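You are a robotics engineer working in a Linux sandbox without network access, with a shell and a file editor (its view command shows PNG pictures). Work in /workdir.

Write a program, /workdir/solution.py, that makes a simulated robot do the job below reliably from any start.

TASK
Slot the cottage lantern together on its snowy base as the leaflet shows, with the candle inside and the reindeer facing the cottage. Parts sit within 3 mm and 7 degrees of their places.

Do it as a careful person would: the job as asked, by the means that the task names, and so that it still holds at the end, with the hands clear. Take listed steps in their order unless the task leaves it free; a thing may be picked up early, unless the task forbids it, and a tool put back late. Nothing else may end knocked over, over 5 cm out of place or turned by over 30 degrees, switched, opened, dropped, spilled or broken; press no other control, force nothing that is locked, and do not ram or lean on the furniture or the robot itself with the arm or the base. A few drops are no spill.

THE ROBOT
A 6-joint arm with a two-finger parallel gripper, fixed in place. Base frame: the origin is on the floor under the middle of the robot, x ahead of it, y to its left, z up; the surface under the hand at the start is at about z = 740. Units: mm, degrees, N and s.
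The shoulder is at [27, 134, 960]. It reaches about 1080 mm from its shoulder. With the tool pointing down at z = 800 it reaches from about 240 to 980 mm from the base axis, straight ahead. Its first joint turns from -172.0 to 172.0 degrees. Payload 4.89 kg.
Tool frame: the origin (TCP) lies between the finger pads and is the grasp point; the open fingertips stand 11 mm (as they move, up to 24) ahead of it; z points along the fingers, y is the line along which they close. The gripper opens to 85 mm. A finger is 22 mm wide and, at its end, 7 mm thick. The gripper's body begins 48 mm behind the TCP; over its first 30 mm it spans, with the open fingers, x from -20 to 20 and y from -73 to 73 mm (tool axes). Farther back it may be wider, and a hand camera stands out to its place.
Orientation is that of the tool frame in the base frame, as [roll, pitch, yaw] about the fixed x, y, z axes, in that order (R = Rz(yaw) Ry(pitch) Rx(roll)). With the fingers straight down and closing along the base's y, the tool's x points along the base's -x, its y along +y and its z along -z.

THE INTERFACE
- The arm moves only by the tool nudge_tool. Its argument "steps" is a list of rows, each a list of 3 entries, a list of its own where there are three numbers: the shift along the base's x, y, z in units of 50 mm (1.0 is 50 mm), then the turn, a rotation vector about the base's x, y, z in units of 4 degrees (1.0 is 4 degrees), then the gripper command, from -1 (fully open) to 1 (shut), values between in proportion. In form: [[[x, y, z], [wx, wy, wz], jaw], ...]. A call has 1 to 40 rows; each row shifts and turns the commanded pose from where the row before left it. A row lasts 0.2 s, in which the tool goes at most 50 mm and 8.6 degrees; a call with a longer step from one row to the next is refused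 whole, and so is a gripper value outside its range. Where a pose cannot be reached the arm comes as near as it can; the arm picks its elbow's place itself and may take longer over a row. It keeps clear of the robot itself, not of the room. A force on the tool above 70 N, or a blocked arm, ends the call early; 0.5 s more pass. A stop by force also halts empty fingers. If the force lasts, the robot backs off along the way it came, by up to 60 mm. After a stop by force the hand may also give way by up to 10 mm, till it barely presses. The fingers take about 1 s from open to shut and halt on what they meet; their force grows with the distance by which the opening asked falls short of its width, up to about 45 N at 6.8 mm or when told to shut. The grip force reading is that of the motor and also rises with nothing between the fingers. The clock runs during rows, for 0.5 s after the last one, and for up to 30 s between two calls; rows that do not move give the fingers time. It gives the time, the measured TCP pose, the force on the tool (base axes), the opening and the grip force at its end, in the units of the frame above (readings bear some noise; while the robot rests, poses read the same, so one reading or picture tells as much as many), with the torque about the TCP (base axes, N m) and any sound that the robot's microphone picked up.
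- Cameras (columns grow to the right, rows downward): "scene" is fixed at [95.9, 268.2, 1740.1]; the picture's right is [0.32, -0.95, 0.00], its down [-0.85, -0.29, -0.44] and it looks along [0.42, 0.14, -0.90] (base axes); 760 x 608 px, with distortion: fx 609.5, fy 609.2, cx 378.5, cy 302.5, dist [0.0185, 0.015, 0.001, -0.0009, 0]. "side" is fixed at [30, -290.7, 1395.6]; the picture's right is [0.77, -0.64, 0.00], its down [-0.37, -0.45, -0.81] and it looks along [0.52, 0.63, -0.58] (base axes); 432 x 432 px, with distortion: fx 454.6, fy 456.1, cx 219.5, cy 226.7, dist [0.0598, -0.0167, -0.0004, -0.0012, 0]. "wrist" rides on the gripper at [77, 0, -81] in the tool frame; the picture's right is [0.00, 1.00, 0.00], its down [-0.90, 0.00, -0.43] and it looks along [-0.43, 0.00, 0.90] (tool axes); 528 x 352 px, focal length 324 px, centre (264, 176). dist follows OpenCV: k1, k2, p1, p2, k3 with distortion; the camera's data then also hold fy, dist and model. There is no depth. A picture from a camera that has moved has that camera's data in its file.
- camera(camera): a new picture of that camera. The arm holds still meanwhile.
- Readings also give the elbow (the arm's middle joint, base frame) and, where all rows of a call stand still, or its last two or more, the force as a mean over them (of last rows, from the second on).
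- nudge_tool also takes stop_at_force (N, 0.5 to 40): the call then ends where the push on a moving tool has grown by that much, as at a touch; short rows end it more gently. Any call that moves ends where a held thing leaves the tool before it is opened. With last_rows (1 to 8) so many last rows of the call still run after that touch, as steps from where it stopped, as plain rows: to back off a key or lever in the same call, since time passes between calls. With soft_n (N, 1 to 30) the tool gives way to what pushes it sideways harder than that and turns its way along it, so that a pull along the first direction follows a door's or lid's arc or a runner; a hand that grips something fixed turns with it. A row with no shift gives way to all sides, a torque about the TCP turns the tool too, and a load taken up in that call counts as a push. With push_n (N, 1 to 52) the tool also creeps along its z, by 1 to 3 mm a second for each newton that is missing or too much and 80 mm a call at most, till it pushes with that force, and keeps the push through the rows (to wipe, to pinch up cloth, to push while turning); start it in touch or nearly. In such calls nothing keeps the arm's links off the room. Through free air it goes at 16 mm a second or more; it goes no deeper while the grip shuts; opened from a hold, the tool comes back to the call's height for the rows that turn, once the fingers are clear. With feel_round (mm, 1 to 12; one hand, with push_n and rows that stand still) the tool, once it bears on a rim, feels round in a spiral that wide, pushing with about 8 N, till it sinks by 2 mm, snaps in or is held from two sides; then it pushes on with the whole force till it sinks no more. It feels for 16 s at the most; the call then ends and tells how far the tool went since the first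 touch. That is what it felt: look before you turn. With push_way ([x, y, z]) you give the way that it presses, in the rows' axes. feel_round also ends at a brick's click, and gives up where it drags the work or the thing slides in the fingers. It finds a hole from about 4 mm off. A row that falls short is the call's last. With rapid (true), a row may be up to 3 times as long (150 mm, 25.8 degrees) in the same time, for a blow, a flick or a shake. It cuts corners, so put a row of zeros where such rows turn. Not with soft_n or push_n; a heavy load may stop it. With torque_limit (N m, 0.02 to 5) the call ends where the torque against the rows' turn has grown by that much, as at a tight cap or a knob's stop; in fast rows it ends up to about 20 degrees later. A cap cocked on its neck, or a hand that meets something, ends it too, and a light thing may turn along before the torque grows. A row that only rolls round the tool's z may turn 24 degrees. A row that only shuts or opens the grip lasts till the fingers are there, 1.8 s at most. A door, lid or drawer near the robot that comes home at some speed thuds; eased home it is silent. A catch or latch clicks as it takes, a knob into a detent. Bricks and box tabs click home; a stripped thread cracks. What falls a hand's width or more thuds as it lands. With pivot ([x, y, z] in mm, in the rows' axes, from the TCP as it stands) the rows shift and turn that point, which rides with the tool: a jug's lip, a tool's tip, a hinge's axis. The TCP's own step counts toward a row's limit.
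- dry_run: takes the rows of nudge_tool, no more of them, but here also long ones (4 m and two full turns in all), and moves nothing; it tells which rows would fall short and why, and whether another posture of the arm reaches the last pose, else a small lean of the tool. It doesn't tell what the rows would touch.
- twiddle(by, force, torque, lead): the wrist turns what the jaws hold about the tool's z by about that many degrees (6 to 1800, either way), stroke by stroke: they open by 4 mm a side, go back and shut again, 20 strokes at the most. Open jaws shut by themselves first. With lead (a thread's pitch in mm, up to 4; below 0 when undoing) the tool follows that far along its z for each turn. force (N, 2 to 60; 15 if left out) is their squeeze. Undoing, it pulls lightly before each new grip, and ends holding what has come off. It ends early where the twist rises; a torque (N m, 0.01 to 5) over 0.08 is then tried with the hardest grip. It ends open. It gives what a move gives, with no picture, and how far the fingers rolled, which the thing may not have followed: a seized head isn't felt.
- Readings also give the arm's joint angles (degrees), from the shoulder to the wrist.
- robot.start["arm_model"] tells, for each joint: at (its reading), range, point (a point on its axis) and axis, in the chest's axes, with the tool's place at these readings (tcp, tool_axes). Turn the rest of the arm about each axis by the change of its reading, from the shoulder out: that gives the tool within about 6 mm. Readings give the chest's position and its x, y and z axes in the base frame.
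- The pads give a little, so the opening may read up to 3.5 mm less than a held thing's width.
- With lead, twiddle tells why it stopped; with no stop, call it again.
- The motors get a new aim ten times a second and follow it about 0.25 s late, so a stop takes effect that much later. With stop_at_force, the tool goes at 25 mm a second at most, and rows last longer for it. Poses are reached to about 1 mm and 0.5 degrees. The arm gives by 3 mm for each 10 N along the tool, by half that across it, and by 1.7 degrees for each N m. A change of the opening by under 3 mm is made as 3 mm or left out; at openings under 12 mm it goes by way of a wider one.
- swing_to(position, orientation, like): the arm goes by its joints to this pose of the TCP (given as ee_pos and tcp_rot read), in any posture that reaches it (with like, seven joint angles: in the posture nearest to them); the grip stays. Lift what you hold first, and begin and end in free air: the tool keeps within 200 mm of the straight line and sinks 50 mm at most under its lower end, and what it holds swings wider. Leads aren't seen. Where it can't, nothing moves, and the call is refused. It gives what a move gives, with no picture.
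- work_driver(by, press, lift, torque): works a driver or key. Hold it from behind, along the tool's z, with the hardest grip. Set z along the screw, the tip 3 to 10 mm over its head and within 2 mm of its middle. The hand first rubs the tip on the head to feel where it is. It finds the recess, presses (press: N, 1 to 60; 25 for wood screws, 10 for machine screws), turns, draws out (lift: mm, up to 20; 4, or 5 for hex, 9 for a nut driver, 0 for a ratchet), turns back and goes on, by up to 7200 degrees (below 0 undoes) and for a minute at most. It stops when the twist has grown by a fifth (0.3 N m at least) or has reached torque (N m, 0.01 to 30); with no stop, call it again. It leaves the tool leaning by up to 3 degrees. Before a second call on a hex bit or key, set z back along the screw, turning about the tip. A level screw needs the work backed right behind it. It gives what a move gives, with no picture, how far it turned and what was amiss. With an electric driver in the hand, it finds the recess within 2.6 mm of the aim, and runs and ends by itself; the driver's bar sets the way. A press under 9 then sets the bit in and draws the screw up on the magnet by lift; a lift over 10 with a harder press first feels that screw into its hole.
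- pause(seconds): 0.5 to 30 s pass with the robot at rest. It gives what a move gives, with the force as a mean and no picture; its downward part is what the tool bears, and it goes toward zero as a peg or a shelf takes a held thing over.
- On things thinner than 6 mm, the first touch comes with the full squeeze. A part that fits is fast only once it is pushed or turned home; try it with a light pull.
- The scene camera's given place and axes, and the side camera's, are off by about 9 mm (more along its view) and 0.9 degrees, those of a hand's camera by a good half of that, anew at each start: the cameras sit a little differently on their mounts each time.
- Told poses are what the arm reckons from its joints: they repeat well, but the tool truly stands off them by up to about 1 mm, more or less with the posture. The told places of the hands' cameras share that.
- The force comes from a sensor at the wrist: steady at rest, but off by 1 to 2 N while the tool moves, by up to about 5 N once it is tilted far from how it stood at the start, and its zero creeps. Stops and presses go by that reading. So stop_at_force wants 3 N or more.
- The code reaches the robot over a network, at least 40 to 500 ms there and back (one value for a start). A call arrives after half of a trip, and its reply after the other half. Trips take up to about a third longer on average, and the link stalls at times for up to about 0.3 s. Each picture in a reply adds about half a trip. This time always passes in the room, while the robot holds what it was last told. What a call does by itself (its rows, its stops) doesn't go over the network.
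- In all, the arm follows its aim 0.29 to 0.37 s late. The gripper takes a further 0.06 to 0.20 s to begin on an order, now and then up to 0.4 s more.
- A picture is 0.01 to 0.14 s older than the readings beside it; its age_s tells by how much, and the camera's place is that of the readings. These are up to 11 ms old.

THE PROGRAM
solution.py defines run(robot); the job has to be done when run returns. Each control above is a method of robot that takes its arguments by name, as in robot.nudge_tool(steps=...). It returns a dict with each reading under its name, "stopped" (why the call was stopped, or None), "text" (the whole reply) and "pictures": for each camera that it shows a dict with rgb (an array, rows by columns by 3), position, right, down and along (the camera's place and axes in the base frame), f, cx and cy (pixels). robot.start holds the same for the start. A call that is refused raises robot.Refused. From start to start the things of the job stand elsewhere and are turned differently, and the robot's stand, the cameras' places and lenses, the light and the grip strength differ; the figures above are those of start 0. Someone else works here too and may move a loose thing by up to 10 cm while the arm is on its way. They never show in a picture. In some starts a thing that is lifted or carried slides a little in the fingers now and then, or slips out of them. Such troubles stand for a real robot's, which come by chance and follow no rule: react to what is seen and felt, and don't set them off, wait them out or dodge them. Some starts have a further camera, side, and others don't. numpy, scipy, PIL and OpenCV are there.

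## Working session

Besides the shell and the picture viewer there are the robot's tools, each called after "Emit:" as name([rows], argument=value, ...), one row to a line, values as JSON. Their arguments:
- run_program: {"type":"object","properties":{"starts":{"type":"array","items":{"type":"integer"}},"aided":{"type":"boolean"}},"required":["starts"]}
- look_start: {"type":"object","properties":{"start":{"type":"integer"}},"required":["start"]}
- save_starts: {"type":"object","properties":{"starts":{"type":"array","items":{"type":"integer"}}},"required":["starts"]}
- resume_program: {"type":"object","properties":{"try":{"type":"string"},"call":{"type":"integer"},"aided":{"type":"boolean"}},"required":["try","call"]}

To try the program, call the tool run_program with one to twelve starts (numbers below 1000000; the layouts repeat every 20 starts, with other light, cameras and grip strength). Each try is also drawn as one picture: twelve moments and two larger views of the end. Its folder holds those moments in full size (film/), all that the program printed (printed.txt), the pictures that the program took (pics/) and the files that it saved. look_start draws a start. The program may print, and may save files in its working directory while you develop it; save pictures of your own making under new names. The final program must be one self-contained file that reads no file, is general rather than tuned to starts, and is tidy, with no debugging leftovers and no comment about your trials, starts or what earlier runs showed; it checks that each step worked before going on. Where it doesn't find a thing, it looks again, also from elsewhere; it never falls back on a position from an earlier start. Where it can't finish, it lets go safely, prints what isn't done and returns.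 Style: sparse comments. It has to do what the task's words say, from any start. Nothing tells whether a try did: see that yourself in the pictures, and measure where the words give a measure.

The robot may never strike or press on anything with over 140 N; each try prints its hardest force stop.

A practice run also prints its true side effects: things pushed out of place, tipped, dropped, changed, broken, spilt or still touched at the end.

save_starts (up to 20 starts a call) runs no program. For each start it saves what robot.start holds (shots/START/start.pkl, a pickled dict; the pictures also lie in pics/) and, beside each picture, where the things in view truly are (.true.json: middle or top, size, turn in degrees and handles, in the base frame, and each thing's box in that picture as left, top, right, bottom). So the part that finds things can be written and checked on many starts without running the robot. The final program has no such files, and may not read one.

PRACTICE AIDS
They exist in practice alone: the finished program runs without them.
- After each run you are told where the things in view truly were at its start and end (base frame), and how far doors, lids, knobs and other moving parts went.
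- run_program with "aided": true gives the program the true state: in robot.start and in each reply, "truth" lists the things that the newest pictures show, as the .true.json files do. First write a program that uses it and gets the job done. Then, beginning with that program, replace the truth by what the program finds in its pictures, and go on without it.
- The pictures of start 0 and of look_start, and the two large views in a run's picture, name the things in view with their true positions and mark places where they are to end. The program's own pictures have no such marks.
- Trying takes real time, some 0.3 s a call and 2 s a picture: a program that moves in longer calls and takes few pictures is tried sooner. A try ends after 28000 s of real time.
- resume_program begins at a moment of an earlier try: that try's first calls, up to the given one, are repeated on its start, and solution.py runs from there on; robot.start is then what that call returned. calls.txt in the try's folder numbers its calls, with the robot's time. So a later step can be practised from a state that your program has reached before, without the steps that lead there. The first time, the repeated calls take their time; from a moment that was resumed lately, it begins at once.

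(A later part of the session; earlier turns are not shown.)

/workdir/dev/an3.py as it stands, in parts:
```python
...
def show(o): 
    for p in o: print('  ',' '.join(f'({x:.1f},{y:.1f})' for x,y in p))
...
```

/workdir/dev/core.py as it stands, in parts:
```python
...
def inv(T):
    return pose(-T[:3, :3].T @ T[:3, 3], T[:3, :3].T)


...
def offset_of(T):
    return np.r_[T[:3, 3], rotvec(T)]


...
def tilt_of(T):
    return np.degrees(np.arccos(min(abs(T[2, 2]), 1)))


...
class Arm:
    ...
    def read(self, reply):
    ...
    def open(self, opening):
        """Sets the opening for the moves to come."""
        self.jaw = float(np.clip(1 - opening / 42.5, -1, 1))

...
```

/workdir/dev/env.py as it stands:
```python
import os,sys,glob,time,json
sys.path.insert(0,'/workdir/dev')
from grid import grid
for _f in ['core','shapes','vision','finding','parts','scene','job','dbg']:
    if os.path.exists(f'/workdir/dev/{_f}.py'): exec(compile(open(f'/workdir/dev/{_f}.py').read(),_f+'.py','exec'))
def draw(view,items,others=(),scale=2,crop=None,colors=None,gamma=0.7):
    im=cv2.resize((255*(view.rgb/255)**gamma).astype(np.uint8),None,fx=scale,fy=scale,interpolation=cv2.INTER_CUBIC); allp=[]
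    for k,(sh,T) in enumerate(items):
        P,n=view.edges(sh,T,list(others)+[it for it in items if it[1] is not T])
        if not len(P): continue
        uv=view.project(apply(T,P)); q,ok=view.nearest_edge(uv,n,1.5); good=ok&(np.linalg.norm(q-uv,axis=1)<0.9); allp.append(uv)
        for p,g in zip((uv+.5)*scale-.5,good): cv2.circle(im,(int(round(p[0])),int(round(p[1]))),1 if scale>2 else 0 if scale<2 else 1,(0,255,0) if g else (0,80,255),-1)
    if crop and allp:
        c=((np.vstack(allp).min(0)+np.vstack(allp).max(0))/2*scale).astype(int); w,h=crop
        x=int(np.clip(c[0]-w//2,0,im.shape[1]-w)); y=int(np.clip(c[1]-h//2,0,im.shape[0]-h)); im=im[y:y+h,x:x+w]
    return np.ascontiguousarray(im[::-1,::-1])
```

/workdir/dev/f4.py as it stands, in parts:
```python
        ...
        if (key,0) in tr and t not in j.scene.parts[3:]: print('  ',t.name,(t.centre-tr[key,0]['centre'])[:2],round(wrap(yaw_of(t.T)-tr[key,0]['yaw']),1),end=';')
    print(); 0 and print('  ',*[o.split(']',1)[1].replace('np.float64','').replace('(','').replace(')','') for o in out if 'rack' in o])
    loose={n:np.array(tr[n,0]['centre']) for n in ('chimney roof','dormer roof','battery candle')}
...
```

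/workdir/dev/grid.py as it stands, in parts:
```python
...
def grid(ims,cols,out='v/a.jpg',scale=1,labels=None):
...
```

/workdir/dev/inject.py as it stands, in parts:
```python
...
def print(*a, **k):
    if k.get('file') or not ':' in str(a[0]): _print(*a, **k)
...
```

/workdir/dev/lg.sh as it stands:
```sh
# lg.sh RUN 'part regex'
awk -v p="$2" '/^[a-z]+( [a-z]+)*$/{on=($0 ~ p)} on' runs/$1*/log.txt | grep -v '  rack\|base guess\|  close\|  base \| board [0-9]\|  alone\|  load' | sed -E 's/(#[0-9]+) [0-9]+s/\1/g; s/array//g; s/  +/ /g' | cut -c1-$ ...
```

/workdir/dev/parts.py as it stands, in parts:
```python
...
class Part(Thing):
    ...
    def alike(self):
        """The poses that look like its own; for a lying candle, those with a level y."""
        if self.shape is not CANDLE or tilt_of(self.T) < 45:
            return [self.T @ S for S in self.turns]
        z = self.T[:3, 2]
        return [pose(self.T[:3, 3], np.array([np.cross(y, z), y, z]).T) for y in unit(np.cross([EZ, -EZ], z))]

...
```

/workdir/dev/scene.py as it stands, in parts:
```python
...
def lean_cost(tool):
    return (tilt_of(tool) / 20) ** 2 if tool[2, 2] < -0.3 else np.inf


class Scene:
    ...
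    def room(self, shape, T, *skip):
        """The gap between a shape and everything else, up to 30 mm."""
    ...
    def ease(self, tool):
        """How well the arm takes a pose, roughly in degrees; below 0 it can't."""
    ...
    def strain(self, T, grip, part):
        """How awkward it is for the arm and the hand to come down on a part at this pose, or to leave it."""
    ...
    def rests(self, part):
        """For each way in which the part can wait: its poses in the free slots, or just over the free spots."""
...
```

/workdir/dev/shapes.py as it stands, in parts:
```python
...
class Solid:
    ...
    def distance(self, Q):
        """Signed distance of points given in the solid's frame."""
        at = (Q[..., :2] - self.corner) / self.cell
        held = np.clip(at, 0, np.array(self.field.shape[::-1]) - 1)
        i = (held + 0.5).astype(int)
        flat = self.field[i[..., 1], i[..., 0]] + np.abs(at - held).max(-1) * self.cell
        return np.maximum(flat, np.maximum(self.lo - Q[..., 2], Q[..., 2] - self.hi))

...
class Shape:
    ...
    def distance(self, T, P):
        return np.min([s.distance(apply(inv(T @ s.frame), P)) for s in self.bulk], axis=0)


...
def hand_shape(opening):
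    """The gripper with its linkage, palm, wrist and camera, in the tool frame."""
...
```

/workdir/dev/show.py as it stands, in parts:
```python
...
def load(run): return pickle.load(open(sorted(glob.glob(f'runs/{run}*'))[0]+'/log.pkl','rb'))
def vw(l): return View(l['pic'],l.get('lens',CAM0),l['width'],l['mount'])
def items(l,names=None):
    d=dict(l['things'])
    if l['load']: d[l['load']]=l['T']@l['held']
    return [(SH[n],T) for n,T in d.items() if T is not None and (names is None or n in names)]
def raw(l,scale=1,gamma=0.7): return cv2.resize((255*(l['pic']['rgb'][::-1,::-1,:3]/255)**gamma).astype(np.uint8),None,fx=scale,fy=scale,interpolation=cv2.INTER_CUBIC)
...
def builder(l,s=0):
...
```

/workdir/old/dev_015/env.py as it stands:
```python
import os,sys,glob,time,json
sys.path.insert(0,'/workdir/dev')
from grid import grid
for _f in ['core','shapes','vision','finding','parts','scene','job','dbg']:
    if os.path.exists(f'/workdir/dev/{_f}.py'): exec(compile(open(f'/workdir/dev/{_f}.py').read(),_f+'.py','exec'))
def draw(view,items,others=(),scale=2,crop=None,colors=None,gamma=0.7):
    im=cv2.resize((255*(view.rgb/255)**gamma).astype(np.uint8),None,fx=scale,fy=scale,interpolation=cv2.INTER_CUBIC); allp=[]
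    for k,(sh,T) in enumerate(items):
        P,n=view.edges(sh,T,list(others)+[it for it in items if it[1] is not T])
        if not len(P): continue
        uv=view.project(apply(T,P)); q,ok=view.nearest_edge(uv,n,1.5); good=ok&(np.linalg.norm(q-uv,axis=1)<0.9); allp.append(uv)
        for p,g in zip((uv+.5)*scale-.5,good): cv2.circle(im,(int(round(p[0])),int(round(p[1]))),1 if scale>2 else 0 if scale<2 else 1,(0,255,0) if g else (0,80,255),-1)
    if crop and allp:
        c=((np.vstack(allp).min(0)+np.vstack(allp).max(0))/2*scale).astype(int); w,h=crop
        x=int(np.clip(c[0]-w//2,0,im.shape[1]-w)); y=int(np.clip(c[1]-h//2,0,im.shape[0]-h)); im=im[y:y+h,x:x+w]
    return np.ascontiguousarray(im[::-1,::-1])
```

```bash
cd /workdir; cat > /tmp/a.py <<'E'
exec(open('/workdir/dev/show.py').read())
L=load('018_start2'); l=L[75]
j=builder(l,2); sc=j.scene; p=j.P['right wall']
print(p.T.round(2), p.centre)
poses,_=next(sc.rests(p))
for T in poses: print(offset_of(T))
for g in p.spares:
    a=[(T,lean_cost(T@g.G)) for T in p.alike()]; b=[(T,lean_cost(T@g.G)) for T in poses]
    if min(x[1] for x in a)<12 and min(x[1] for x in b)<12 and not g.pinch:
        print(g.cost, offset_of(g.G)[:3], round(p.shape.distance(inv(g.G), hand_shape(g.width + 2).points).min(),1), [(round(tilt_of(T@g.G)), round(sc.ease(T@g.G)), round(sc.room(hand_shape(g.opening),T@g.G,p),1), round(float(sc.strain(T,g,p)),1)) for T,c in a+b if c<12])
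E
OMP_NUM_THREADS=1 python3 /tmp/a.py | head -50 | cut -c1-330 | sed 's/np.float64//g'
```

```text
[[  0.    1.   -0.2 586.6]
 [ -0.    0.2   1.  546. ]
 [  1.   -0.    0.  785.9]
 [  0.    0.    0.    1. ]] [581.3 574.8 786. ]
[582.5 575.8 744.    0.    0.  -79.5]
[582.5 575.8 744.    0.   -0.  100.5]
[558.7 703.6 744.1   0.    0.  -79.5]
[558.7 703.6 744.1   0.   -0.  100.5]
0.0 [ 6.2  0.  45.7] 1.0 [(60, -99, (-12.2), inf), (30, 34, (8.1), 0.0), (30, 26, (8.1), 0.0), (30, 32, (8.1), 0.0), (30, -99, (8.1), inf)]
0.0 [ 6.2  0.  45.7] 1.0 [(60, -99, (13.0), inf), (30, 34, (8.1), 0.0), (30, 26, (8.1), 0.0), (30, 32, (8.1), 0.0), (30, -99, (8.1), inf)]
0.0 [-6.2  0.  45.7] 1.0 [(60, -99, (13.0), inf), (30, 26, (8.1), 0.0), (30, 34, (8.1), 0.0), (30, -99, (8.1), inf), (30, 32, (8.1), 0.0)]
0.0 [-6.2  0.  45.7] 1.0 [(60, -99, (-12.2), inf), (30, 26, (8.1), 0.0), (30, 34, (8.1), 0.0), (30, -99, (8.1), inf), (30, 32, (8.1), 0.0)]
0.0 [ 8.8  0.  43.8] 1.0 [(45, 0, (10.9), inf), (45, 13, (7.4), 0.0), (45, 3, (7.4), inf), (45, 5, (7.4), 2.1), (45, -99, (7.4), inf)]
0.0 [ 8.8  0.  43.8] 1.0 [(45, 0, (10.9), inf), (45, 13, (7.4), 0.0), (45, 3, (7.4), inf), (45, 5, (7.4), 2.1), (45, -99, (7.4), inf)]
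0.0 [-8.8  0.  43.8] 1.0 [(45, 0, (10.9), inf), (45, 3, (7.4), inf), (45, 13, (7.4), 0.0), (45, -99, (7.4), inf), (45, 5, (7.4), 2.1)]
0.0 [-8.8  0.  43.8] 1.0 [(45, 0, (10.9), inf), (45, 3, (7.4), inf), (45, 13, (7.4), 0.0), (45, -99, (7.4), inf), (45, 5, (7.4), 2.1)]
0.5 [ 6.2  0.  52.7] 1.0 [(60, -99, (-13.6), inf), (30, 34, (13.2), 0.0), (30, 26, (13.2), 0.0), (30, 35, (13.2), 0.0), (30, -99, (13.2), inf)]
0.5 [ 6.2  0.  52.7] 1.0 [(60, -99, (12.3), inf), (30, 34, (13.2), 0.0), (30, 26, (13.2), 0.0), (30, 35, (13.2), 0.0), (30, -99, (13.2), inf)]
0.5 [-6.2  0.  52.7] 1.0 [(60, -99, (12.3), inf), (30, 26, (13.2), 0.0), (30, 34, (13.2), 0.0), (30, -99, (13.2), inf), (30, 35, (13.2), 0.0)]
0.5 [-6.2  0.  52.7] 1.0 [(60, -99, (-13.6), inf), (30, 26, (13.2), 0.0), (30, 34, (13.2), 0.0), (30, -99, (13.2), inf), (30, 35, (13.2), 0.0)]
0.5 [ 8.8  0.  50.8] 1.0 [(45, -6, (12.3), inf), (45, 16, (11.3), 0.0), (45, 2, (11.3), inf), (45, 8, (11.3), 1.1), (45, -99, (11.3), inf)]
0.5 [ 8.8  0.  50.8] 1.0 [(45, -6, (12.3), inf), (45, 16, (11.3), 0.0), (45, 2, (11.3), inf), (45, 8, (11.3), 1.1), (45, -99, (11.3), inf)]
0.5 [-8.8  0.  50.8] 1.0 [(45, -6, (12.3), inf), (45, 2, (11.3), inf), (45, 16, (11.3), 0.0), (45, -99, (11.3), inf), (45, 8, (11.3), 1.1)]
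0.5 [-8.8  0.  50.8] 1.0 [(45, -6, (12.3), inf), (45, 2, (11.3), inf), (45, 16, (11.3), 0.0), (45, -99, (11.3), inf), (45, 8, (11.3), 1.1)]
0.0 [10.   0.  46.7] 1.0 [(60, -99, (-10.6), inf), (30, 34, (8.5), 0.0), (30, 25, (8.5), 0.0), (30, 32, (8.5), 0.0), (30, -99, (8.5), inf)]
0.0 [10.   0.  46.7] 1.0 [(60, -99, (15.8), inf), (30, 34, (8.5), 0.0), (30, 25, (8.5), 0.0), (30, 32, (8.5), 0.0), (30, -99, (8.5), inf)]
2.0 [16.   0.  57.1] 1.0 [(60, -99, (-6.5), inf), (30, 34, (15.5), 0.0), (30, 23, (15.5), 0.0), (30, 38, (15.5), 0.0), (30, -99, (15.5), inf)]
2.0 [16.   0.  57.1] 1.0 [(60, -99, (19.1), inf), (30, 34, (15.5), 0.0), (30, 23, (15.5), 0.0), (30, 38, (15.5), 0.0), (30, -99, (15.5), inf)]
4.0 [22.   0.  67.5] 1.0 [(60, -99, (-0.4), inf), (30, 34, (29.8), 0.0), (30, 20, (29.8), 0.0), (30, 38, (29.8), 0.0), (30, -99, (29.8), inf)]
4.0 [22.   0.  67.5] 1.0 [(60, -99, 30.0, inf), (30, 34, (29.8), 0.0), (30, 20, (29.8), 0.0), (30, 38, (29.8), 0.0), (30, -99, (29.8), inf)]
3.0 [29.   0.  43.5] 1.0 [(60, -99, (6.4), inf), (30, 34, (5.8), 0.0), (30, 19, (5.8), 0.0), (30, 32, (5.8), 0.0), (30, -99, (5.8), inf)]
3.0 [29.   0.  43.5] 1.0 [(60, -99, 30.0, inf), (30, 34, (5.8), 0.0), (30, 19, (5.8), 0.0), (30, 32, (5.8), 0.0), (30, -99, (5.8), inf)]
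5.0 [35.   0.  53.9] 1.0 [(60, -99, (12.4), inf), (30, 33, (13.8), 0.0), (30, 17, (13.8), 0.1), (30, 37, (13.8), 0.0), (30, -99, (13.8), inf)]
5.0 [35.   0.  53.9] 1.0 [(60, -99, 30.0, inf), (30, 33, (13.8), 0.0), (30, 17, (13.8), 0.1), (30, 37, (13.8), 0.0), (30, -99, (13.8), inf)]
7.0 [41.   0.  64.3] 1.0 [(60, -99, (18.5), inf), (30, 33, (26.6), 0.0), (30, 14, (26.6), 1.2), (30, 38, (26.6), 0.0), (30, -99, (26.6), inf)]
7.0 [41.   0.  64.3] 1.0 [(60, -99, 30.0, inf), (30, 33, (26.6), 0.0), (30, 14, (26.6), 1.2), (30, 38, (26.6), 0.0), (30, -99, (26.6), inf)]
3.0 [-10.9   0.   46.4] 1.0 [(60, -99, (-18.3), inf), (30, 35, (7.7), 0.0), (30, 30, (7.7), 0.0), (30, 31, (7.7), 0.0), (30, -99, (7.7), inf)]
3.0 [-10.9   0.   46.4] 1.0 [(60, -99, (-2.1), inf), (30, 35, (7.7), 0.0), (30, 30, (7.7), 0.0), (30, 31, (7.7), 0.0), (30, -99, (7.7), inf)]
5.0 [-4.9  0.  56.8] 1.0 [(60, -99, (-14.4), inf), (30, 35, (16.1), 0.0), (30, 28, (16.1), 0.0), (30, 37, (16.1), 0.0), (30, -99, (16.2), inf)]
5.0 [-4.9  0.  56.8] 1.0 [(60, -99, (4.0), inf), (30, 35, (16.1), 0.0), (30, 28, (16.1), 0.0), (30, 37, (16.1), 0.0), (30, -99, (16.2), inf)]
7.0 [ 1.1  0.  67.2] 1.0 [(60, -99, (-14.2), inf), (30, 35, (29.5), 0.0), (30, 26, (29.5), 0.0), (30, 39, (29.5), 0.0), (30, -99, (29.5), inf)]
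7.0 [ 1.1  0.  67.2] 1.0 [(60, -99, (8.2), inf), (30, 35, (29.5), 0.0), (30, 26, (29.5), 0.0), (30, 39, (29.5), 0.0), (30, -99, (29.5), inf)]
5.666666666666667 [41.7  0.  33.5] 1.0 [(60, -99, (19.0), inf), (30, 30, (-4.2), inf), (30, 15, (-4.2), inf), (30, 26, (-4.2), inf), (30, -99, (-4.2), inf)]
5.666666666666667 [41.7  0.  33.5] 1.0 [(60, -99, 30.0, inf), (30, 30, (-4.2), inf), (30, 15, (-4.2), inf), (30, 26, (-4.2), inf), (30, -99, (-4.2), inf)]
7.666666666666667 [47.7  0.  43.9] 1.0 [(60, -99, (25.1), inf), (30, 33, (6.2), 0.0), (30, 13, (6.2), 1.5), (30, 32, (6.2), 0.0), (30, -99, (6.2), inf)]
7.666666666666667 [47.7  0.  43.9] 1.0 [(60, -99, 30.0, inf), (30, 33, (6.2), 0.0), (30, 13, (6.2), 1.5), (30, 32, (6.2), 0.0), (30, -99, (6.2), inf)]
5.666666666666667 [-29.2   0.   46.6] 1.0 [(60, -99, (-36.7), inf), (30, 35, (8.9), 0.0), (30, 34, (8.9), 0.0), (30, 31, (8.9), 0.0), (30, -99, (8.9), inf)]
5.666666666666667 [-29.2   0.   46.6] 1.0 [(60, -99, (-7.5), inf), (30, 35, (8.9), 0.0), (30, 34, (8.9), 0.0), (30, 31, (8.9), 0.0), (30, -99, (8.9), inf)]
7.666666666666667 [-23.2   0.   57. ] 1.0 [(60, -99, (-30.6), inf), (30, 35, (14.9), 0.0), (30, 33, (14.9), 0.0), (30, 36, (14.9), 0.0), (30, -99, (14.9), inf)]
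7.666666666666667 [-23.2   0.   57. ] 1.0 [(60, -99, (-7.4), inf), (30, 35, (14.9), 0.0), (30, 33, (14.9), 0.0), (30, 36, (14.9), 0.0), (30, -99, (14.9), inf)]Traceback (most recent call last):
  File "/tmp/a.py", line 10, in <module>
    print(g.cost, offset_of(g.G)[:3], round(p.shape.distance(inv(g.G), hand_shape(g.width + 2).points).min(),1), [(round(tilt_of(T@g.G)), round(sc.ease(T@g.G)), round(sc.room(hand_shape(g.opening),T@g.G,p),1), round(float(sc.strain(T,g,p)),1)) for T,c in a+b if c<12])
    ~~~~~^^^^^^^^^^^^^^^^^^^^^^^^^^^^^^^^^^^^^^^^^^^^^^^^^^^^^^^^^^^^^^^^^^^^^^^^^^^^^^^^^^^^^^^^^^^^^^^^^^^^^^^^^^^^^^^^^^^^^^^^^^^^^^^^^^^^^^^^^^^^^^^^^^^^^^^^^^^^^^^^^^^^^^^^^^^^^^^^^^^^^^^^^^^^^^^^^^^^^^^^^^^^^^^^^^^^^^^^^^^^^^^^^^^^^^^^^^^^^^^^^^^^^^^^^^^^^^^^^^^
BrokenPipeError: [Errno 32] Broken pipe
```

```bash
cd /workdir; bash dev/lg.sh 018_start2 'chimney roof' 150 | head -24; bash dev/lg.sh 018_start10 'dormer roof' 150 | head -24
```

```text
chimney roof
#128 sight 0.9 341 [-1. -0.5 0.5 0. -0. 0.6]
 near [-0.1 0.1 -0.3 -0.1 -0.3 -0.1] tilt 21 grip 18 False [-14.2 0. 30.2]
 grip 18.0 force [-0.4 -0.3 2. ] err [-0.6 -0.4 0.3 -0.4 0.1 -0.1]
 out [-0. -0.7 16. ]
INJECT chimney roof 15 23
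TROUBLE chimney roof it slipped out of the fingers
#130 #131 #132 spot [561. 429. 747.9] chimney roof 0.88/554
 found chimney roof [ 577.3 456.4 759.6 -173.3 4.7 45.8] 30 ('err', ([-0.4, -0.2, -0.2]), 150)
#133 sight 0.91 268 [ 0.5 -0.3 0.3 0.1 0.1 -0. ]
 nudge [ 0.9 -0.3 0. ] 0 [ 47. -16.3 -0.4] False
#134 sight 0.79 277 [-1. -5.5 1.3 3.8 0.3 5.2]
 nudge [1. 0. 0.] 0 [51. -0.6 0.4] False
#135 sight 0.91 292 [-2.5 2.7 0.1 -3.3 -0.5 -4.3]
 nudge [-1. 0. 0.] 0 [-51. 0.2 0.7] False
#136 sight 0.91 259 [ 7.3 1. -4.1 -2. 0.1 -3.5]
 nudge [1. 0. 0.] 0 [50.9 0.7 0.5] False
#137 sight 0.94 295 [-1.6 -0.1 1. -0.2 -0.1 -0.3]
 nudge [-0.9 -0.3 0. ] 0 [-47.8 -17.1 0.7] False
#138 sight 0.26 270 [ 4.1 3.4 -6.3 -6.1 5. -0.1]
#139 sight 0.33 561 [ 7.5 1. -4.1 -8.5 -6.5 -4.8]
#140 #141 #142 spot [621. 429. 747.9] chimney roof 0.90/799
 found chimney roof [634.7 430.3 759.7 168.8 23. -44.9] 30 ('err', ([-0.7, 0.6, -0. ]), 150)
#143 sight 0.9 262 [ 0.4 0.2 0.3 -0. 0.2 0.1]
dormer roof
#65 sight 0.95 305 [ 0.4 -0. -0.2 0. 0.6 -0.1]
 near [-0.3 0.3 0.1 0.3 -1. 0. ] tilt 29 grip 24 False [-5.1 0. 28.5]
 grip 24.0 force [-0.3 -0.1 2.3] err [-0.3 0.7 0.4 0.1 0. -0.1]
 out [-0. 0. 16.]
INJECT dormer roof 86 95
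TROUBLE dormer roof it slipped out of the fingers
#67 #68 #69 spot [393. 165. 748.2] dormer roof 0.81/649
 found dormer roof [ 388.2 122.7 756.1 -146.4 -78.1 -30.7] 24 ('err', ([-1.1, 1.2, -0.7]), 156)
#70 sight 0.93 237 [ 0.2 0.5 -1. 0.4 -0. -0. ]
 nudge [-0.5 0.9 0. ] 20 [-25.6 43.3 0.4] False
#71 sight 0.34 235 [ -9.1 7.8 -1.4 -5.4 -13.6 -0.3]
#72 sight 0.3 493 [-9. 7.5 -4.8 -9.7 -1.9 -2.6]
#73 #74 spot [390. 180. 748.2] dormer roof 0.89/457
 found dormer roof [ 382.1 137.6 756.2 -147.2 -76.9 -31.1] 24 ('err', ([-0.2, 1.1, -0.7]), 156)
#75 sight 0.78 263 [ 0.5 -0. -0.7 0.2 -0.1 0. ]
 nudge [-0.2 1. 0. ] 0 [-8.6 51. -0.2] False
#76 sight 0.23 204 [-0.1 8.2 -5.4 -5.3 -7.5 -1. ]
#77 sight 0.18 464 [-7.3 1.9 6.3 -9. -1.2 0.5]
#78 #79 spot [393. 213. 748.2] dormer roof 0.90/451
 found dormer roof [ 376.6 168.3 756.6 -129.7 -99.1 -27.4] 24 ('err', ([-0.6, 1.2, -0.3]), 156)
#80 sight 0.78 256 [-0.1 -0.1 -0.5 0.2 -0.1 0.1]
 nudge [-0.5 0.9 0. ] 0 [-25.4 44.2 -0.4] False
#81 sight 0.27 264 [-4. 9.7 -3.8 -3. -6.1 -6.9]
```

```bash
cd /workdir; bash dev/lg.sh 018_start6 'pointed fir half' 170 | head -40;  grep -n 'alone 0.[0-4]' runs/018*/log.txt runs/016*/log.txt | cut -c1-80
```

```text
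pointed fir half
#208 sight 0.78 237 [ 0.2 -0.2 0.2 -0.6 0.2 -0.7]
 near [ 0.3 -0.9 0.7 -0. 0. -1.4] tilt 1 grip 4 False [18. 0. 66.4]
 grip 4.1 force [-0.1 -0.5 0.5] err [-0.5 0.5 -0.2 -0.4 0.1 -0.1]
 out [ 0.2 0. 16. ]
INJECT pointed fir half 7 19
TROUBLE pointed fir half it slipped out of the fingers
#210 #211 #212 spot [681. 9. 748.5] pointed fir half 0.85/636
 found pointed fir half [686.7 33.5 757.8 89.7 -11.7 -11.8] 90 ('err', ([0.9, 1.1, 0.6]), 90)
#213 sight 0.82 301 [-0. 0.6 -0.2 0. 0.1 -0.3]
 near [ 0.5 -0.8 0.3 0.9 0.3 0.2] tilt 0 grip 34 True [ 0. 22.1 55. ]
 pinch True [ 0.2 -0.5 0.9] [-0.1 -0.1 -0.9] [ 0. -0. -0.8]
 grip 34.1 force [-0.1 -0.4 2.9] err [ 0. -0.7 0.2 0.2 0.1 -0. ]
 out [ 0. 15. 8.]
 rest 4 True False
 rest 6 True False
 rest 112 False (([870. , 58. , 743.5, 90. , 0. , 0. ]), 4)
 down [-0. -3.9 0.3 0.1 0.2 -0.1] [ 0. -1.6 0.6] True
#217 sight 0.87 290 [-2.9 6.8 0.6 1.3 0.6 -1.5]
TROUBLE pointed fir half it isn't where it was
#219 sight 0.86 296 [-0.6 1. -0.1 0.3 0.3 -1. ]
TROUBLE pointed fir half it isn't where it was
#229 sight 0.84 295 [-0.2 0.4 -0.1 0.4 -0.1 0.3]
TROUBLE pointed fir half it isn't where it was
#231 sight 0.87 297 [ 0.1 0.5 0.2 0.3 0.3 -0.7]
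TROUBLE pointed fir half it isn't where it was
FAILED pointed fir half

runs/018_start10/log.txt:145:#92 968s   alone 0.23
runs/018_start10/log.txt:201:#121 1258s   alone 0.31
runs/018_start10/log.txt:204:#123 1274s   alone 0.33
runs/018_start2/log.txt:88:#53 519s   alone 0.4
runs/018_start6/log.txt:463:#218 2364s   alone 0.27
runs/018_start6/log.txt:466:#220 2378s   alone 0.27
runs/018_start6/log.txt:471:#230 2425s   alone 0.24
runs/018_start6/log.txt:474:#232 2438s   alone 0.21
runs/018_start7/log.txt:95:#66 663s   alone 0.48
runs/016_start3/log.txt:98:#60 568s   alone 0.34
runs/016_start3/log.txt:232:#126 1195s   alone 0.4
```

```bash
cd /workdir; cat > /tmp/a.py <<'E'
exec(open('/workdir/dev/show.py').read())
ims=[];lab=[]
for r,idx in (('018_start6',[218]),('018_start10',[92,121,123]),('018_start2',[53]),('016_start3',[60])):
    L=load(r)
    for i in idx:
        ims.append(cv2.resize(draw(vw(L[i]),items(L[i])),None,fx=.75,fy=.75,interpolation=cv2.INTER_AREA)); lab.append(r+' %d'%i)
grid(ims,2,labels=lab)
E
OMP_NUM_THREADS=1 python3 /tmp/a.py; grep -B2 -A3 '#92 \|#121 \|#123 ' runs/018_start10/log.txt | cut -c1-150;  grep -B2 -A3 '#53 ' runs/018_start2/log.txt | cut -c1-150; grep -B2 -A3 '#60 ' runs/016_start3/log.txt | cut -c1-150
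```

```text
chimney roof
#91 961s   sight 0.92 333 [ 0.2  0.2  0.6  0.1 -0.  -0.1]
#92 968s   alone 0.23
TROUBLE chimney roof it isn't where it was
#93 975s   sight 0.23 332 [ 5.4 -7.6  1.7  0.3 -0.7  0.8]
#94 979s   sight 0.14 628 [-5.9 -2.5 -0.4 -9.8 13.8  1.6]
--
  found pointed fir half [655.5 157.  741.3  89.2  12.5  12.7] 90 ('err', array([-0.8, -0.2, -0.5]), 90)
#120 1246s   sight 0.82 302 [-3.5  8.2 -1.2  1.6  0.8 -1.4]
#121 1258s   alone 0.31
TROUBLE pointed fir half it isn't where it was
#122 1264s   sight 0.91 287 [ 1.1 -1.6  1.1  0.5  0.3 -0.1]
#123 1274s   alone 0.33
TROUBLE pointed fir half it isn't where it was
#124 1280s #125 1285s #126 1289s #127 1292s #128 1298s #129 1302s #130 1306s base guess [538.  266.6 755.7   0.   -0.2  45.4] 14.2
#131 1316s   close 0.9 299
left wall
#52 513s   sight 0.74 343 [-0.1 -0.2 -0.   2.  -0.2  2. ]
#53 519s   alone 0.4
  near [-0.4  1.  -0.1  1.8  0.5 -1.5] tilt 2 grip 4 False [ 0.   0.  54.4]
  grip 4.0 force [-1.4  0.4  1.7] err [-1.3 -0.  -0.6  0.1  0.1  0.2]
  out [-1.  -0.2 16. ]
  seat (0, 0) [27.8  0.4 -0.1  0.1  0.1  0.1] -> [-1.   0.5 -0.2  0.1  0.1  0.1] F [-0.5 -2.  -1.8] True
#59 558s   sight 0.9 386 [ 0.  -0.9 -1.2  0.4  0.2  0.7]
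#60 568s   alone 0.34
TROUBLE left wall it isn't where it was
#61 576s   sight 0.91 382 [-0.2 -0.1  0.   0.1  0.   0.1]
#62 587s   alone 0.94
```

View /workdir/v/a.jpg

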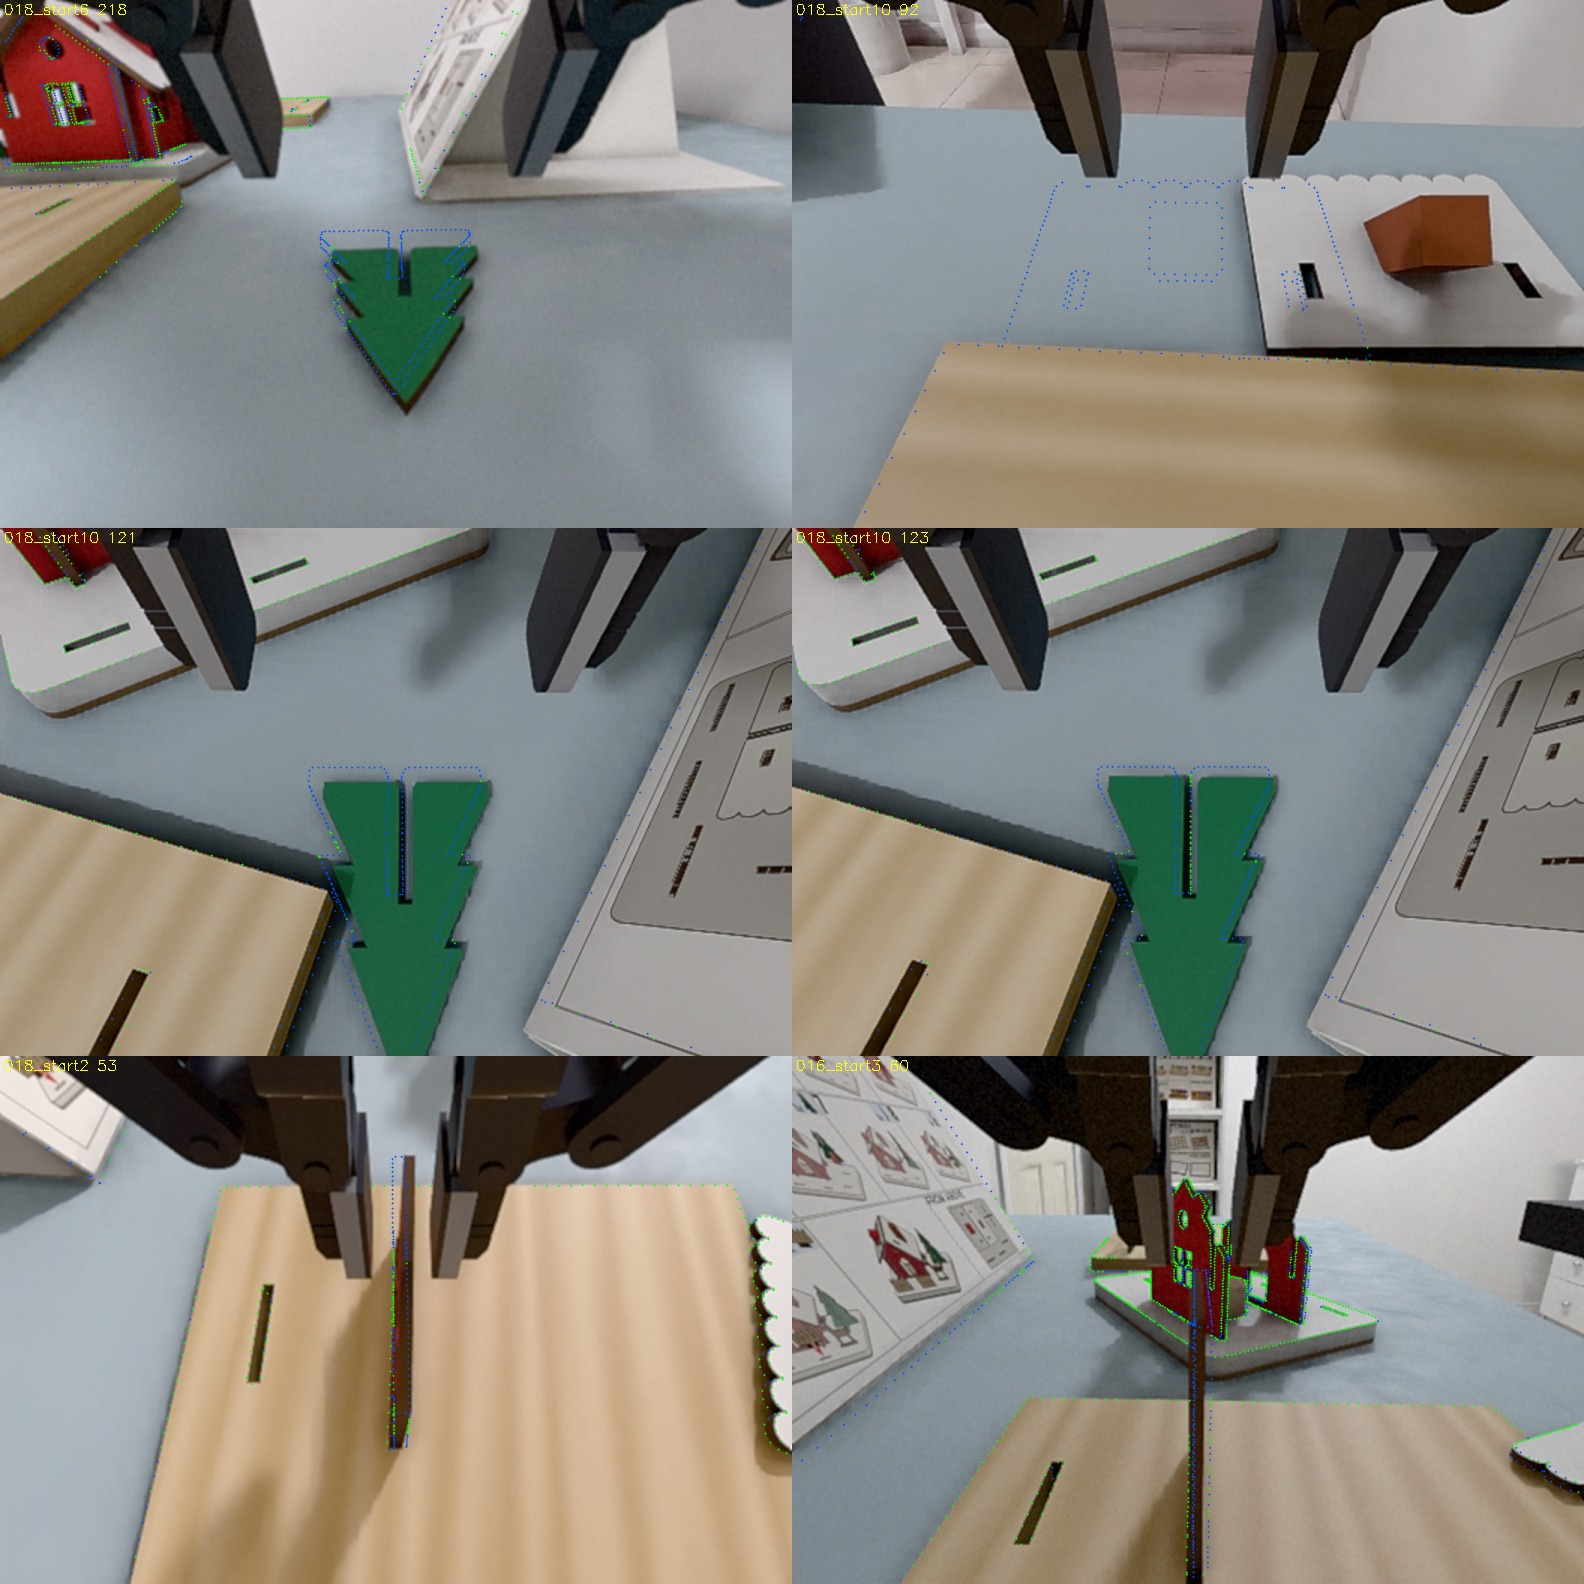

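```bash
cd /workdir; cat > /tmp/a.py <<'E'
exec(open('/workdir/dev/show.py').read())
ims=[]
for run,i,n in (('018_start2',134,'chimney roof'),('018_start10',70,'dormer roof')):
    L=load(run); l=L[i]; ims+= [raw(L[i],1.5),raw(L[i-2 if 'dor' in n else 131],1.5)]
    j=builder(l,2); sc=j.scene; p=j.P[n]
    print(p.T.round(2), p.centre)
    R=list(sc.rests(p)); print([len(r[0]) for r in R])
    for g in p.spares[len(p.holds):]:
        T=p.T; tool=T@g.G
        if lean_cost(tool)<12 and g.G[0,0]*0+1:
            print(round(g.cost,1), offset_of(g.G)[:3], round(p.shape.distance(inv(g.G), hand_shape(g.width + 2).points).min(),1), round(tilt_of(tool)), round(sc.ease(tool)), round(sc.room(hand_shape(g.opening),tool,p),1), round(float(sc.strain(T,g,p)),1), [round(min([99]+[tilt_of(S@g.G) for S in r[0] if (S@g.G)[2,2]<0])) for r in R])
grid(ims,2)
E
OMP_NUM_THREADS=1 python3 /tmp/a.py | cut -c1-330 | sed 's/np.float64//g' | awk 'NR%2==1'
```

```text
[[  0.9  -0.1  -0.5 618.7]
 [ -0.5  -0.   -0.9 759.1]
[60, 4, 60]
11.3 [  0.  -10.5 -16.8] 1.0 64 -99 -5.5 inf [99, 30, 60]
7.5 [  0.   -8.3 -13. ] 1.0 64 -99 -8.9 inf [99, 30, 60]
8.8 [  0.   -6.3 -17.8] 1.0 48 -99 -4.3 inf [99, 50, 40]
5.0 [  0.  -7. -14.] 1.0 48 -12 -7.6 inf [99, 50, 40]
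7.5 [  0.   -4.2 -17.6] 1.0 41 9 -3.8 inf [99, 60, 30]
3.8 [  0.   -6.4 -13.8] 1.0 41 9 -7.1 inf [99, 60, 30]
3.8 [  0.   -6.  -13.8] 1.0 29 39 -3.9 inf [99, 90, 0]
0.0 [  0.  -6. -10.] 1.0 29 40 -7.2 inf [99, 90, 0]
6.9 [  0.   -8.6 -17.2] 1.0 38 32 -3.8 inf [99, 65, 25]
3.1 [  0.   -5.4 -13.4] 1.0 38 32 -7.1 inf [99, 65, 25]
10.1 [  0.   -3.5 -17.6] 1.0 56 10 -9.9 inf [99, 40, 50]
6.2 [  0.   -4.2 -13.8] 1.0 56 10 -11.1 inf [99, 40, 50]
13.3 [  0.  -34.5 -16.8] 1.0 64 -99 -5.5 inf [99, 30, 60]
9.5 [  0.  -32.3 -13. ] 1.0 64 -99 -8.8 inf [99, 30, 60]
10.8 [  0.  -30.3 -17.8] 1.0 48 -99 -4.2 inf [99, 50, 40]
7.0 [  0. -31. -14.] 1.0 48 -99 -7.5 inf [99, 50, 40]
9.6 [  0.  -28.2 -17.6] 1.0 41 -4 -3.8 inf [99, 60, 30]
5.8 [  0.  -30.4 -13.8] 1.0 41 -4 -7.1 inf [99, 60, 30]
5.8 [  0.  -30.  -13.8] 1.0 29 35 -3.9 inf [99, 90, 0]
2.0 [  0. -30. -10.] 1.0 29 36 -7.2 inf [99, 90, 0]
8.9 [  0.  -32.6 -17.2] 1.0 38 31 -3.7 inf [99, 65, 25]
5.1 [  0.  -29.4 -13.4] 1.0 38 31 -7.1 inf [99, 65, 25]
12.1 [  0.  -27.5 -17.6] 1.0 56 10 -8.6 inf [99, 40, 50]
8.2 [  0.  -28.2 -13.8] 1.0 56 10 -11.0 inf [99, 40, 50]
11.3 [  0.   10.5 -16.8] 1.0 64 1 -5.6 inf [99, 30, 60]
7.5 [  0.    8.3 -13. ] 1.0 64 0 -8.9 inf [99, 30, 60]
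8.8 [  0.    6.3 -17.8] 1.0 48 19 -4.3 inf [99, 50, 40]
5.0 [  0.   7. -14.] 1.0 48 19 -7.6 inf [99, 50, 40]
7.5 [  0.    4.2 -17.6] 1.0 41 28 -3.8 inf [99, 60, 30]
3.8 [  0.    6.4 -13.8] 1.0 41 28 -7.1 inf [99, 60, 30]
3.8 [  0.    6.  -13.8] 1.0 29 41 -3.9 inf [99, 90, 0]
0.0 [  0.   6. -10.] 1.0 29 42 -7.2 inf [99, 90, 0]
6.9 [  0.    8.6 -17.2] 1.0 38 19 -3.8 inf [99, 65, 25]
3.1 [  0.    5.4 -13.4] 1.0 38 19 -7.1 inf [99, 65, 25]
10.1 [  0.    3.5 -17.6] 1.0 56 -99 -13.6 inf [99, 40, 50]
6.2 [  0.    4.2 -13.8] 1.0 56 -99 -13.6 inf [99, 40, 50]
13.3 [  0.   34.5 -16.8] 1.0 64 2 -5.6 inf [99, 30, 60]
9.5 [  0.   32.3 -13. ] 1.0 64 2 -8.9 inf [99, 30, 60]
10.8 [  0.   30.3 -17.8] 1.0 48 20 -4.3 inf [99, 50, 40]
7.0 [  0.  31. -14.] 1.0 48 20 -7.6 inf [99, 50, 40]
9.6 [  0.   28.2 -17.6] 1.0 41 28 -3.8 inf [99, 60, 30]
5.8 [  0.   30.4 -13.8] 1.0 41 28 -7.2 inf [99, 60, 30]
5.8 [  0.   30.  -13.8] 1.0 29 42 -3.9 inf [99, 90, 0]
2.0 [  0.  30. -10.] 1.0 29 41 -7.2 inf [99, 90, 0]
8.9 [  0.   32.6 -17.2] 1.0 38 26 -3.8 inf [99, 65, 25]
5.1 [  0.   29.4 -13.4] 1.0 38 26 -7.1 inf [99, 65, 25]
12.1 [  0.   27.5 -17.6] 1.0 56 -4 -7.5 inf [99, 40, 50]
8.2 [  0.   28.2 -13.8] 1.0 56 -2 -10.8 inf [99, 40, 50]
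 [  0.8  -0.6   0.3 122.7]
 [  0.    0.    0.    1. ]] [389.9 125.2 749.3]
11.3 [  0.  -10.5 -16.8] 1.0 63 -11 -28.1 inf [99, 30, 60]
7.5 [  0.   -8.3 -13. ] 1.0 63 -11 -31.6 inf [99, 30, 60]
8.8 [  0.   -6.3 -17.8] 1.0 45 -8 -2.5 inf [99, 50, 40]
5.0 [  0.  -7. -14.] 1.0 45 -8 -6.0 inf [99, 50, 40]
7.5 [  0.   -4.2 -17.6] 1.0 37 -7 -2.1 inf [99, 60, 30]
3.8 [  0.   -6.4 -13.8] 1.0 37 -7 -5.6 inf [99, 60, 30]
3.8 [  0.   -6.  -13.8] 1.0 24 -1 -2.1 inf [99, 90, 0]
0.0 [  0.  -6. -10.] 1.0 24 -1 -5.6 inf [99, 90, 0]
6.9 [  0.   -8.6 -17.2] 1.0 34 9 -1.9 inf [99, 65, 25]
3.1 [  0.   -5.4 -13.4] 1.0 34 9 -5.4 inf [99, 65, 25]
10.1 [  0.   -3.5 -17.6] 1.0 54 18 -3.0 inf [99, 40, 50]
6.2 [  0.   -4.2 -13.8] 1.0 54 18 -6.5 inf [99, 40, 50]
13.3 [  0.  -34.5 -16.8] 1.0 63 -7 -28.0 inf [99, 30, 60]
9.5 [  0.  -32.3 -13. ] 1.0 63 -7 -31.5 inf [99, 30, 60]
10.8 [  0.  -30.3 -17.8] 1.0 45 -10 -2.4 inf [99, 50, 40]
7.0 [  0. -31. -14.] 1.0 45 -9 -5.9 inf [99, 50, 40]
9.6 [  0.  -28.2 -17.6] 1.0 37 -8 -2.0 inf [99, 60, 30]
5.8 [  0.  -30.4 -13.8] 1.0 37 -8 -5.5 inf [99, 60, 30]
5.8 [  0.  -30.  -13.8] 1.0 24 -4 -2.0 inf [99, 90, 0]
2.0 [  0. -30. -10.] 1.0 24 -4 -5.5 inf [99, 90, 0]
8.9 [  0.  -32.6 -17.2] 1.0 34 7 -1.9 inf [99, 65, 25]
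5.1 [  0.  -29.4 -13.4] 1.0 34 8 -5.4 inf [99, 65, 25]
12.1 [  0.  -27.5 -17.6] 1.0 54 16 -3.0 inf [99, 40, 50]
8.2 [  0.  -28.2 -13.8] 1.0 54 16 -6.5 inf [99, 40, 50]
11.3 [  0.   10.5 -16.8] 1.0 63 6 -28.5 inf [99, 30, 60]
7.5 [  0.    8.3 -13. ] 1.0 63 6 -32.0 inf [99, 30, 60]
8.8 [  0.    6.3 -17.8] 1.0 46 -2 -4.6 inf [99, 50, 40]
5.0 [  0.   7. -14.] 1.0 46 -2 -7.0 inf [99, 50, 40]
7.5 [  0.    4.2 -17.6] 1.0 38 -6 -2.1 inf [99, 60, 30]
3.8 [  0.    6.4 -13.8] 1.0 38 -6 -5.6 inf [99, 60, 30]
3.8 [  0.    6.  -13.8] 1.0 24 0 -2.1 inf [99, 90, 0]
0.0 [  0.   6. -10.] 1.0 24 0 -5.6 inf [99, 90, 0]
6.9 [  0.    8.6 -17.2] 1.0 34 -7 -2.0 inf [99, 65, 25]
3.1 [  0.    5.4 -13.4] 1.0 34 -7 -5.4 inf [99, 65, 25]
10.1 [  0.    3.5 -17.6] 1.0 54 -11 -3.0 inf [99, 40, 50]
6.2 [  0.    4.2 -13.8] 1.0 54 -11 -6.5 inf [99, 40, 50]
13.3 [  0.   34.5 -16.8] 1.0 63 6 -28.6 inf [99, 30, 60]
9.5 [  0.   32.3 -13. ] 1.0 63 6 -32.1 inf [99, 30, 60]
10.8 [  0.   30.3 -17.8] 1.0 46 -1 -4.8 inf [99, 50, 40]
7.0 [  0.  31. -14.] 1.0 46 -1 -7.0 inf [99, 50, 40]
9.6 [  0.   28.2 -17.6] 1.0 38 -5 -2.2 inf [99, 60, 30]
5.8 [  0.   30.4 -13.8] 1.0 38 -5 -5.6 inf [99, 60, 30]
5.8 [  0.   30.  -13.8] 1.0 24 3 -2.2 inf [99, 90, 0]
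2.0 [  0.  30. -10.] 1.0 24 3 -5.6 inf [99, 90, 0]
8.9 [  0.   32.6 -17.2] 1.0 34 -5 -2.0 inf [99, 65, 25]
5.1 [  0.   29.4 -13.4] 1.0 34 -5 -5.5 inf [99, 65, 25]
12.1 [  0.   27.5 -17.6] 1.0 54 -10 -3.1 inf [99, 40, 50]
8.2 [  0.   28.2 -13.8] 1.0 54 -10 -6.6 inf [99, 40, 50]
```

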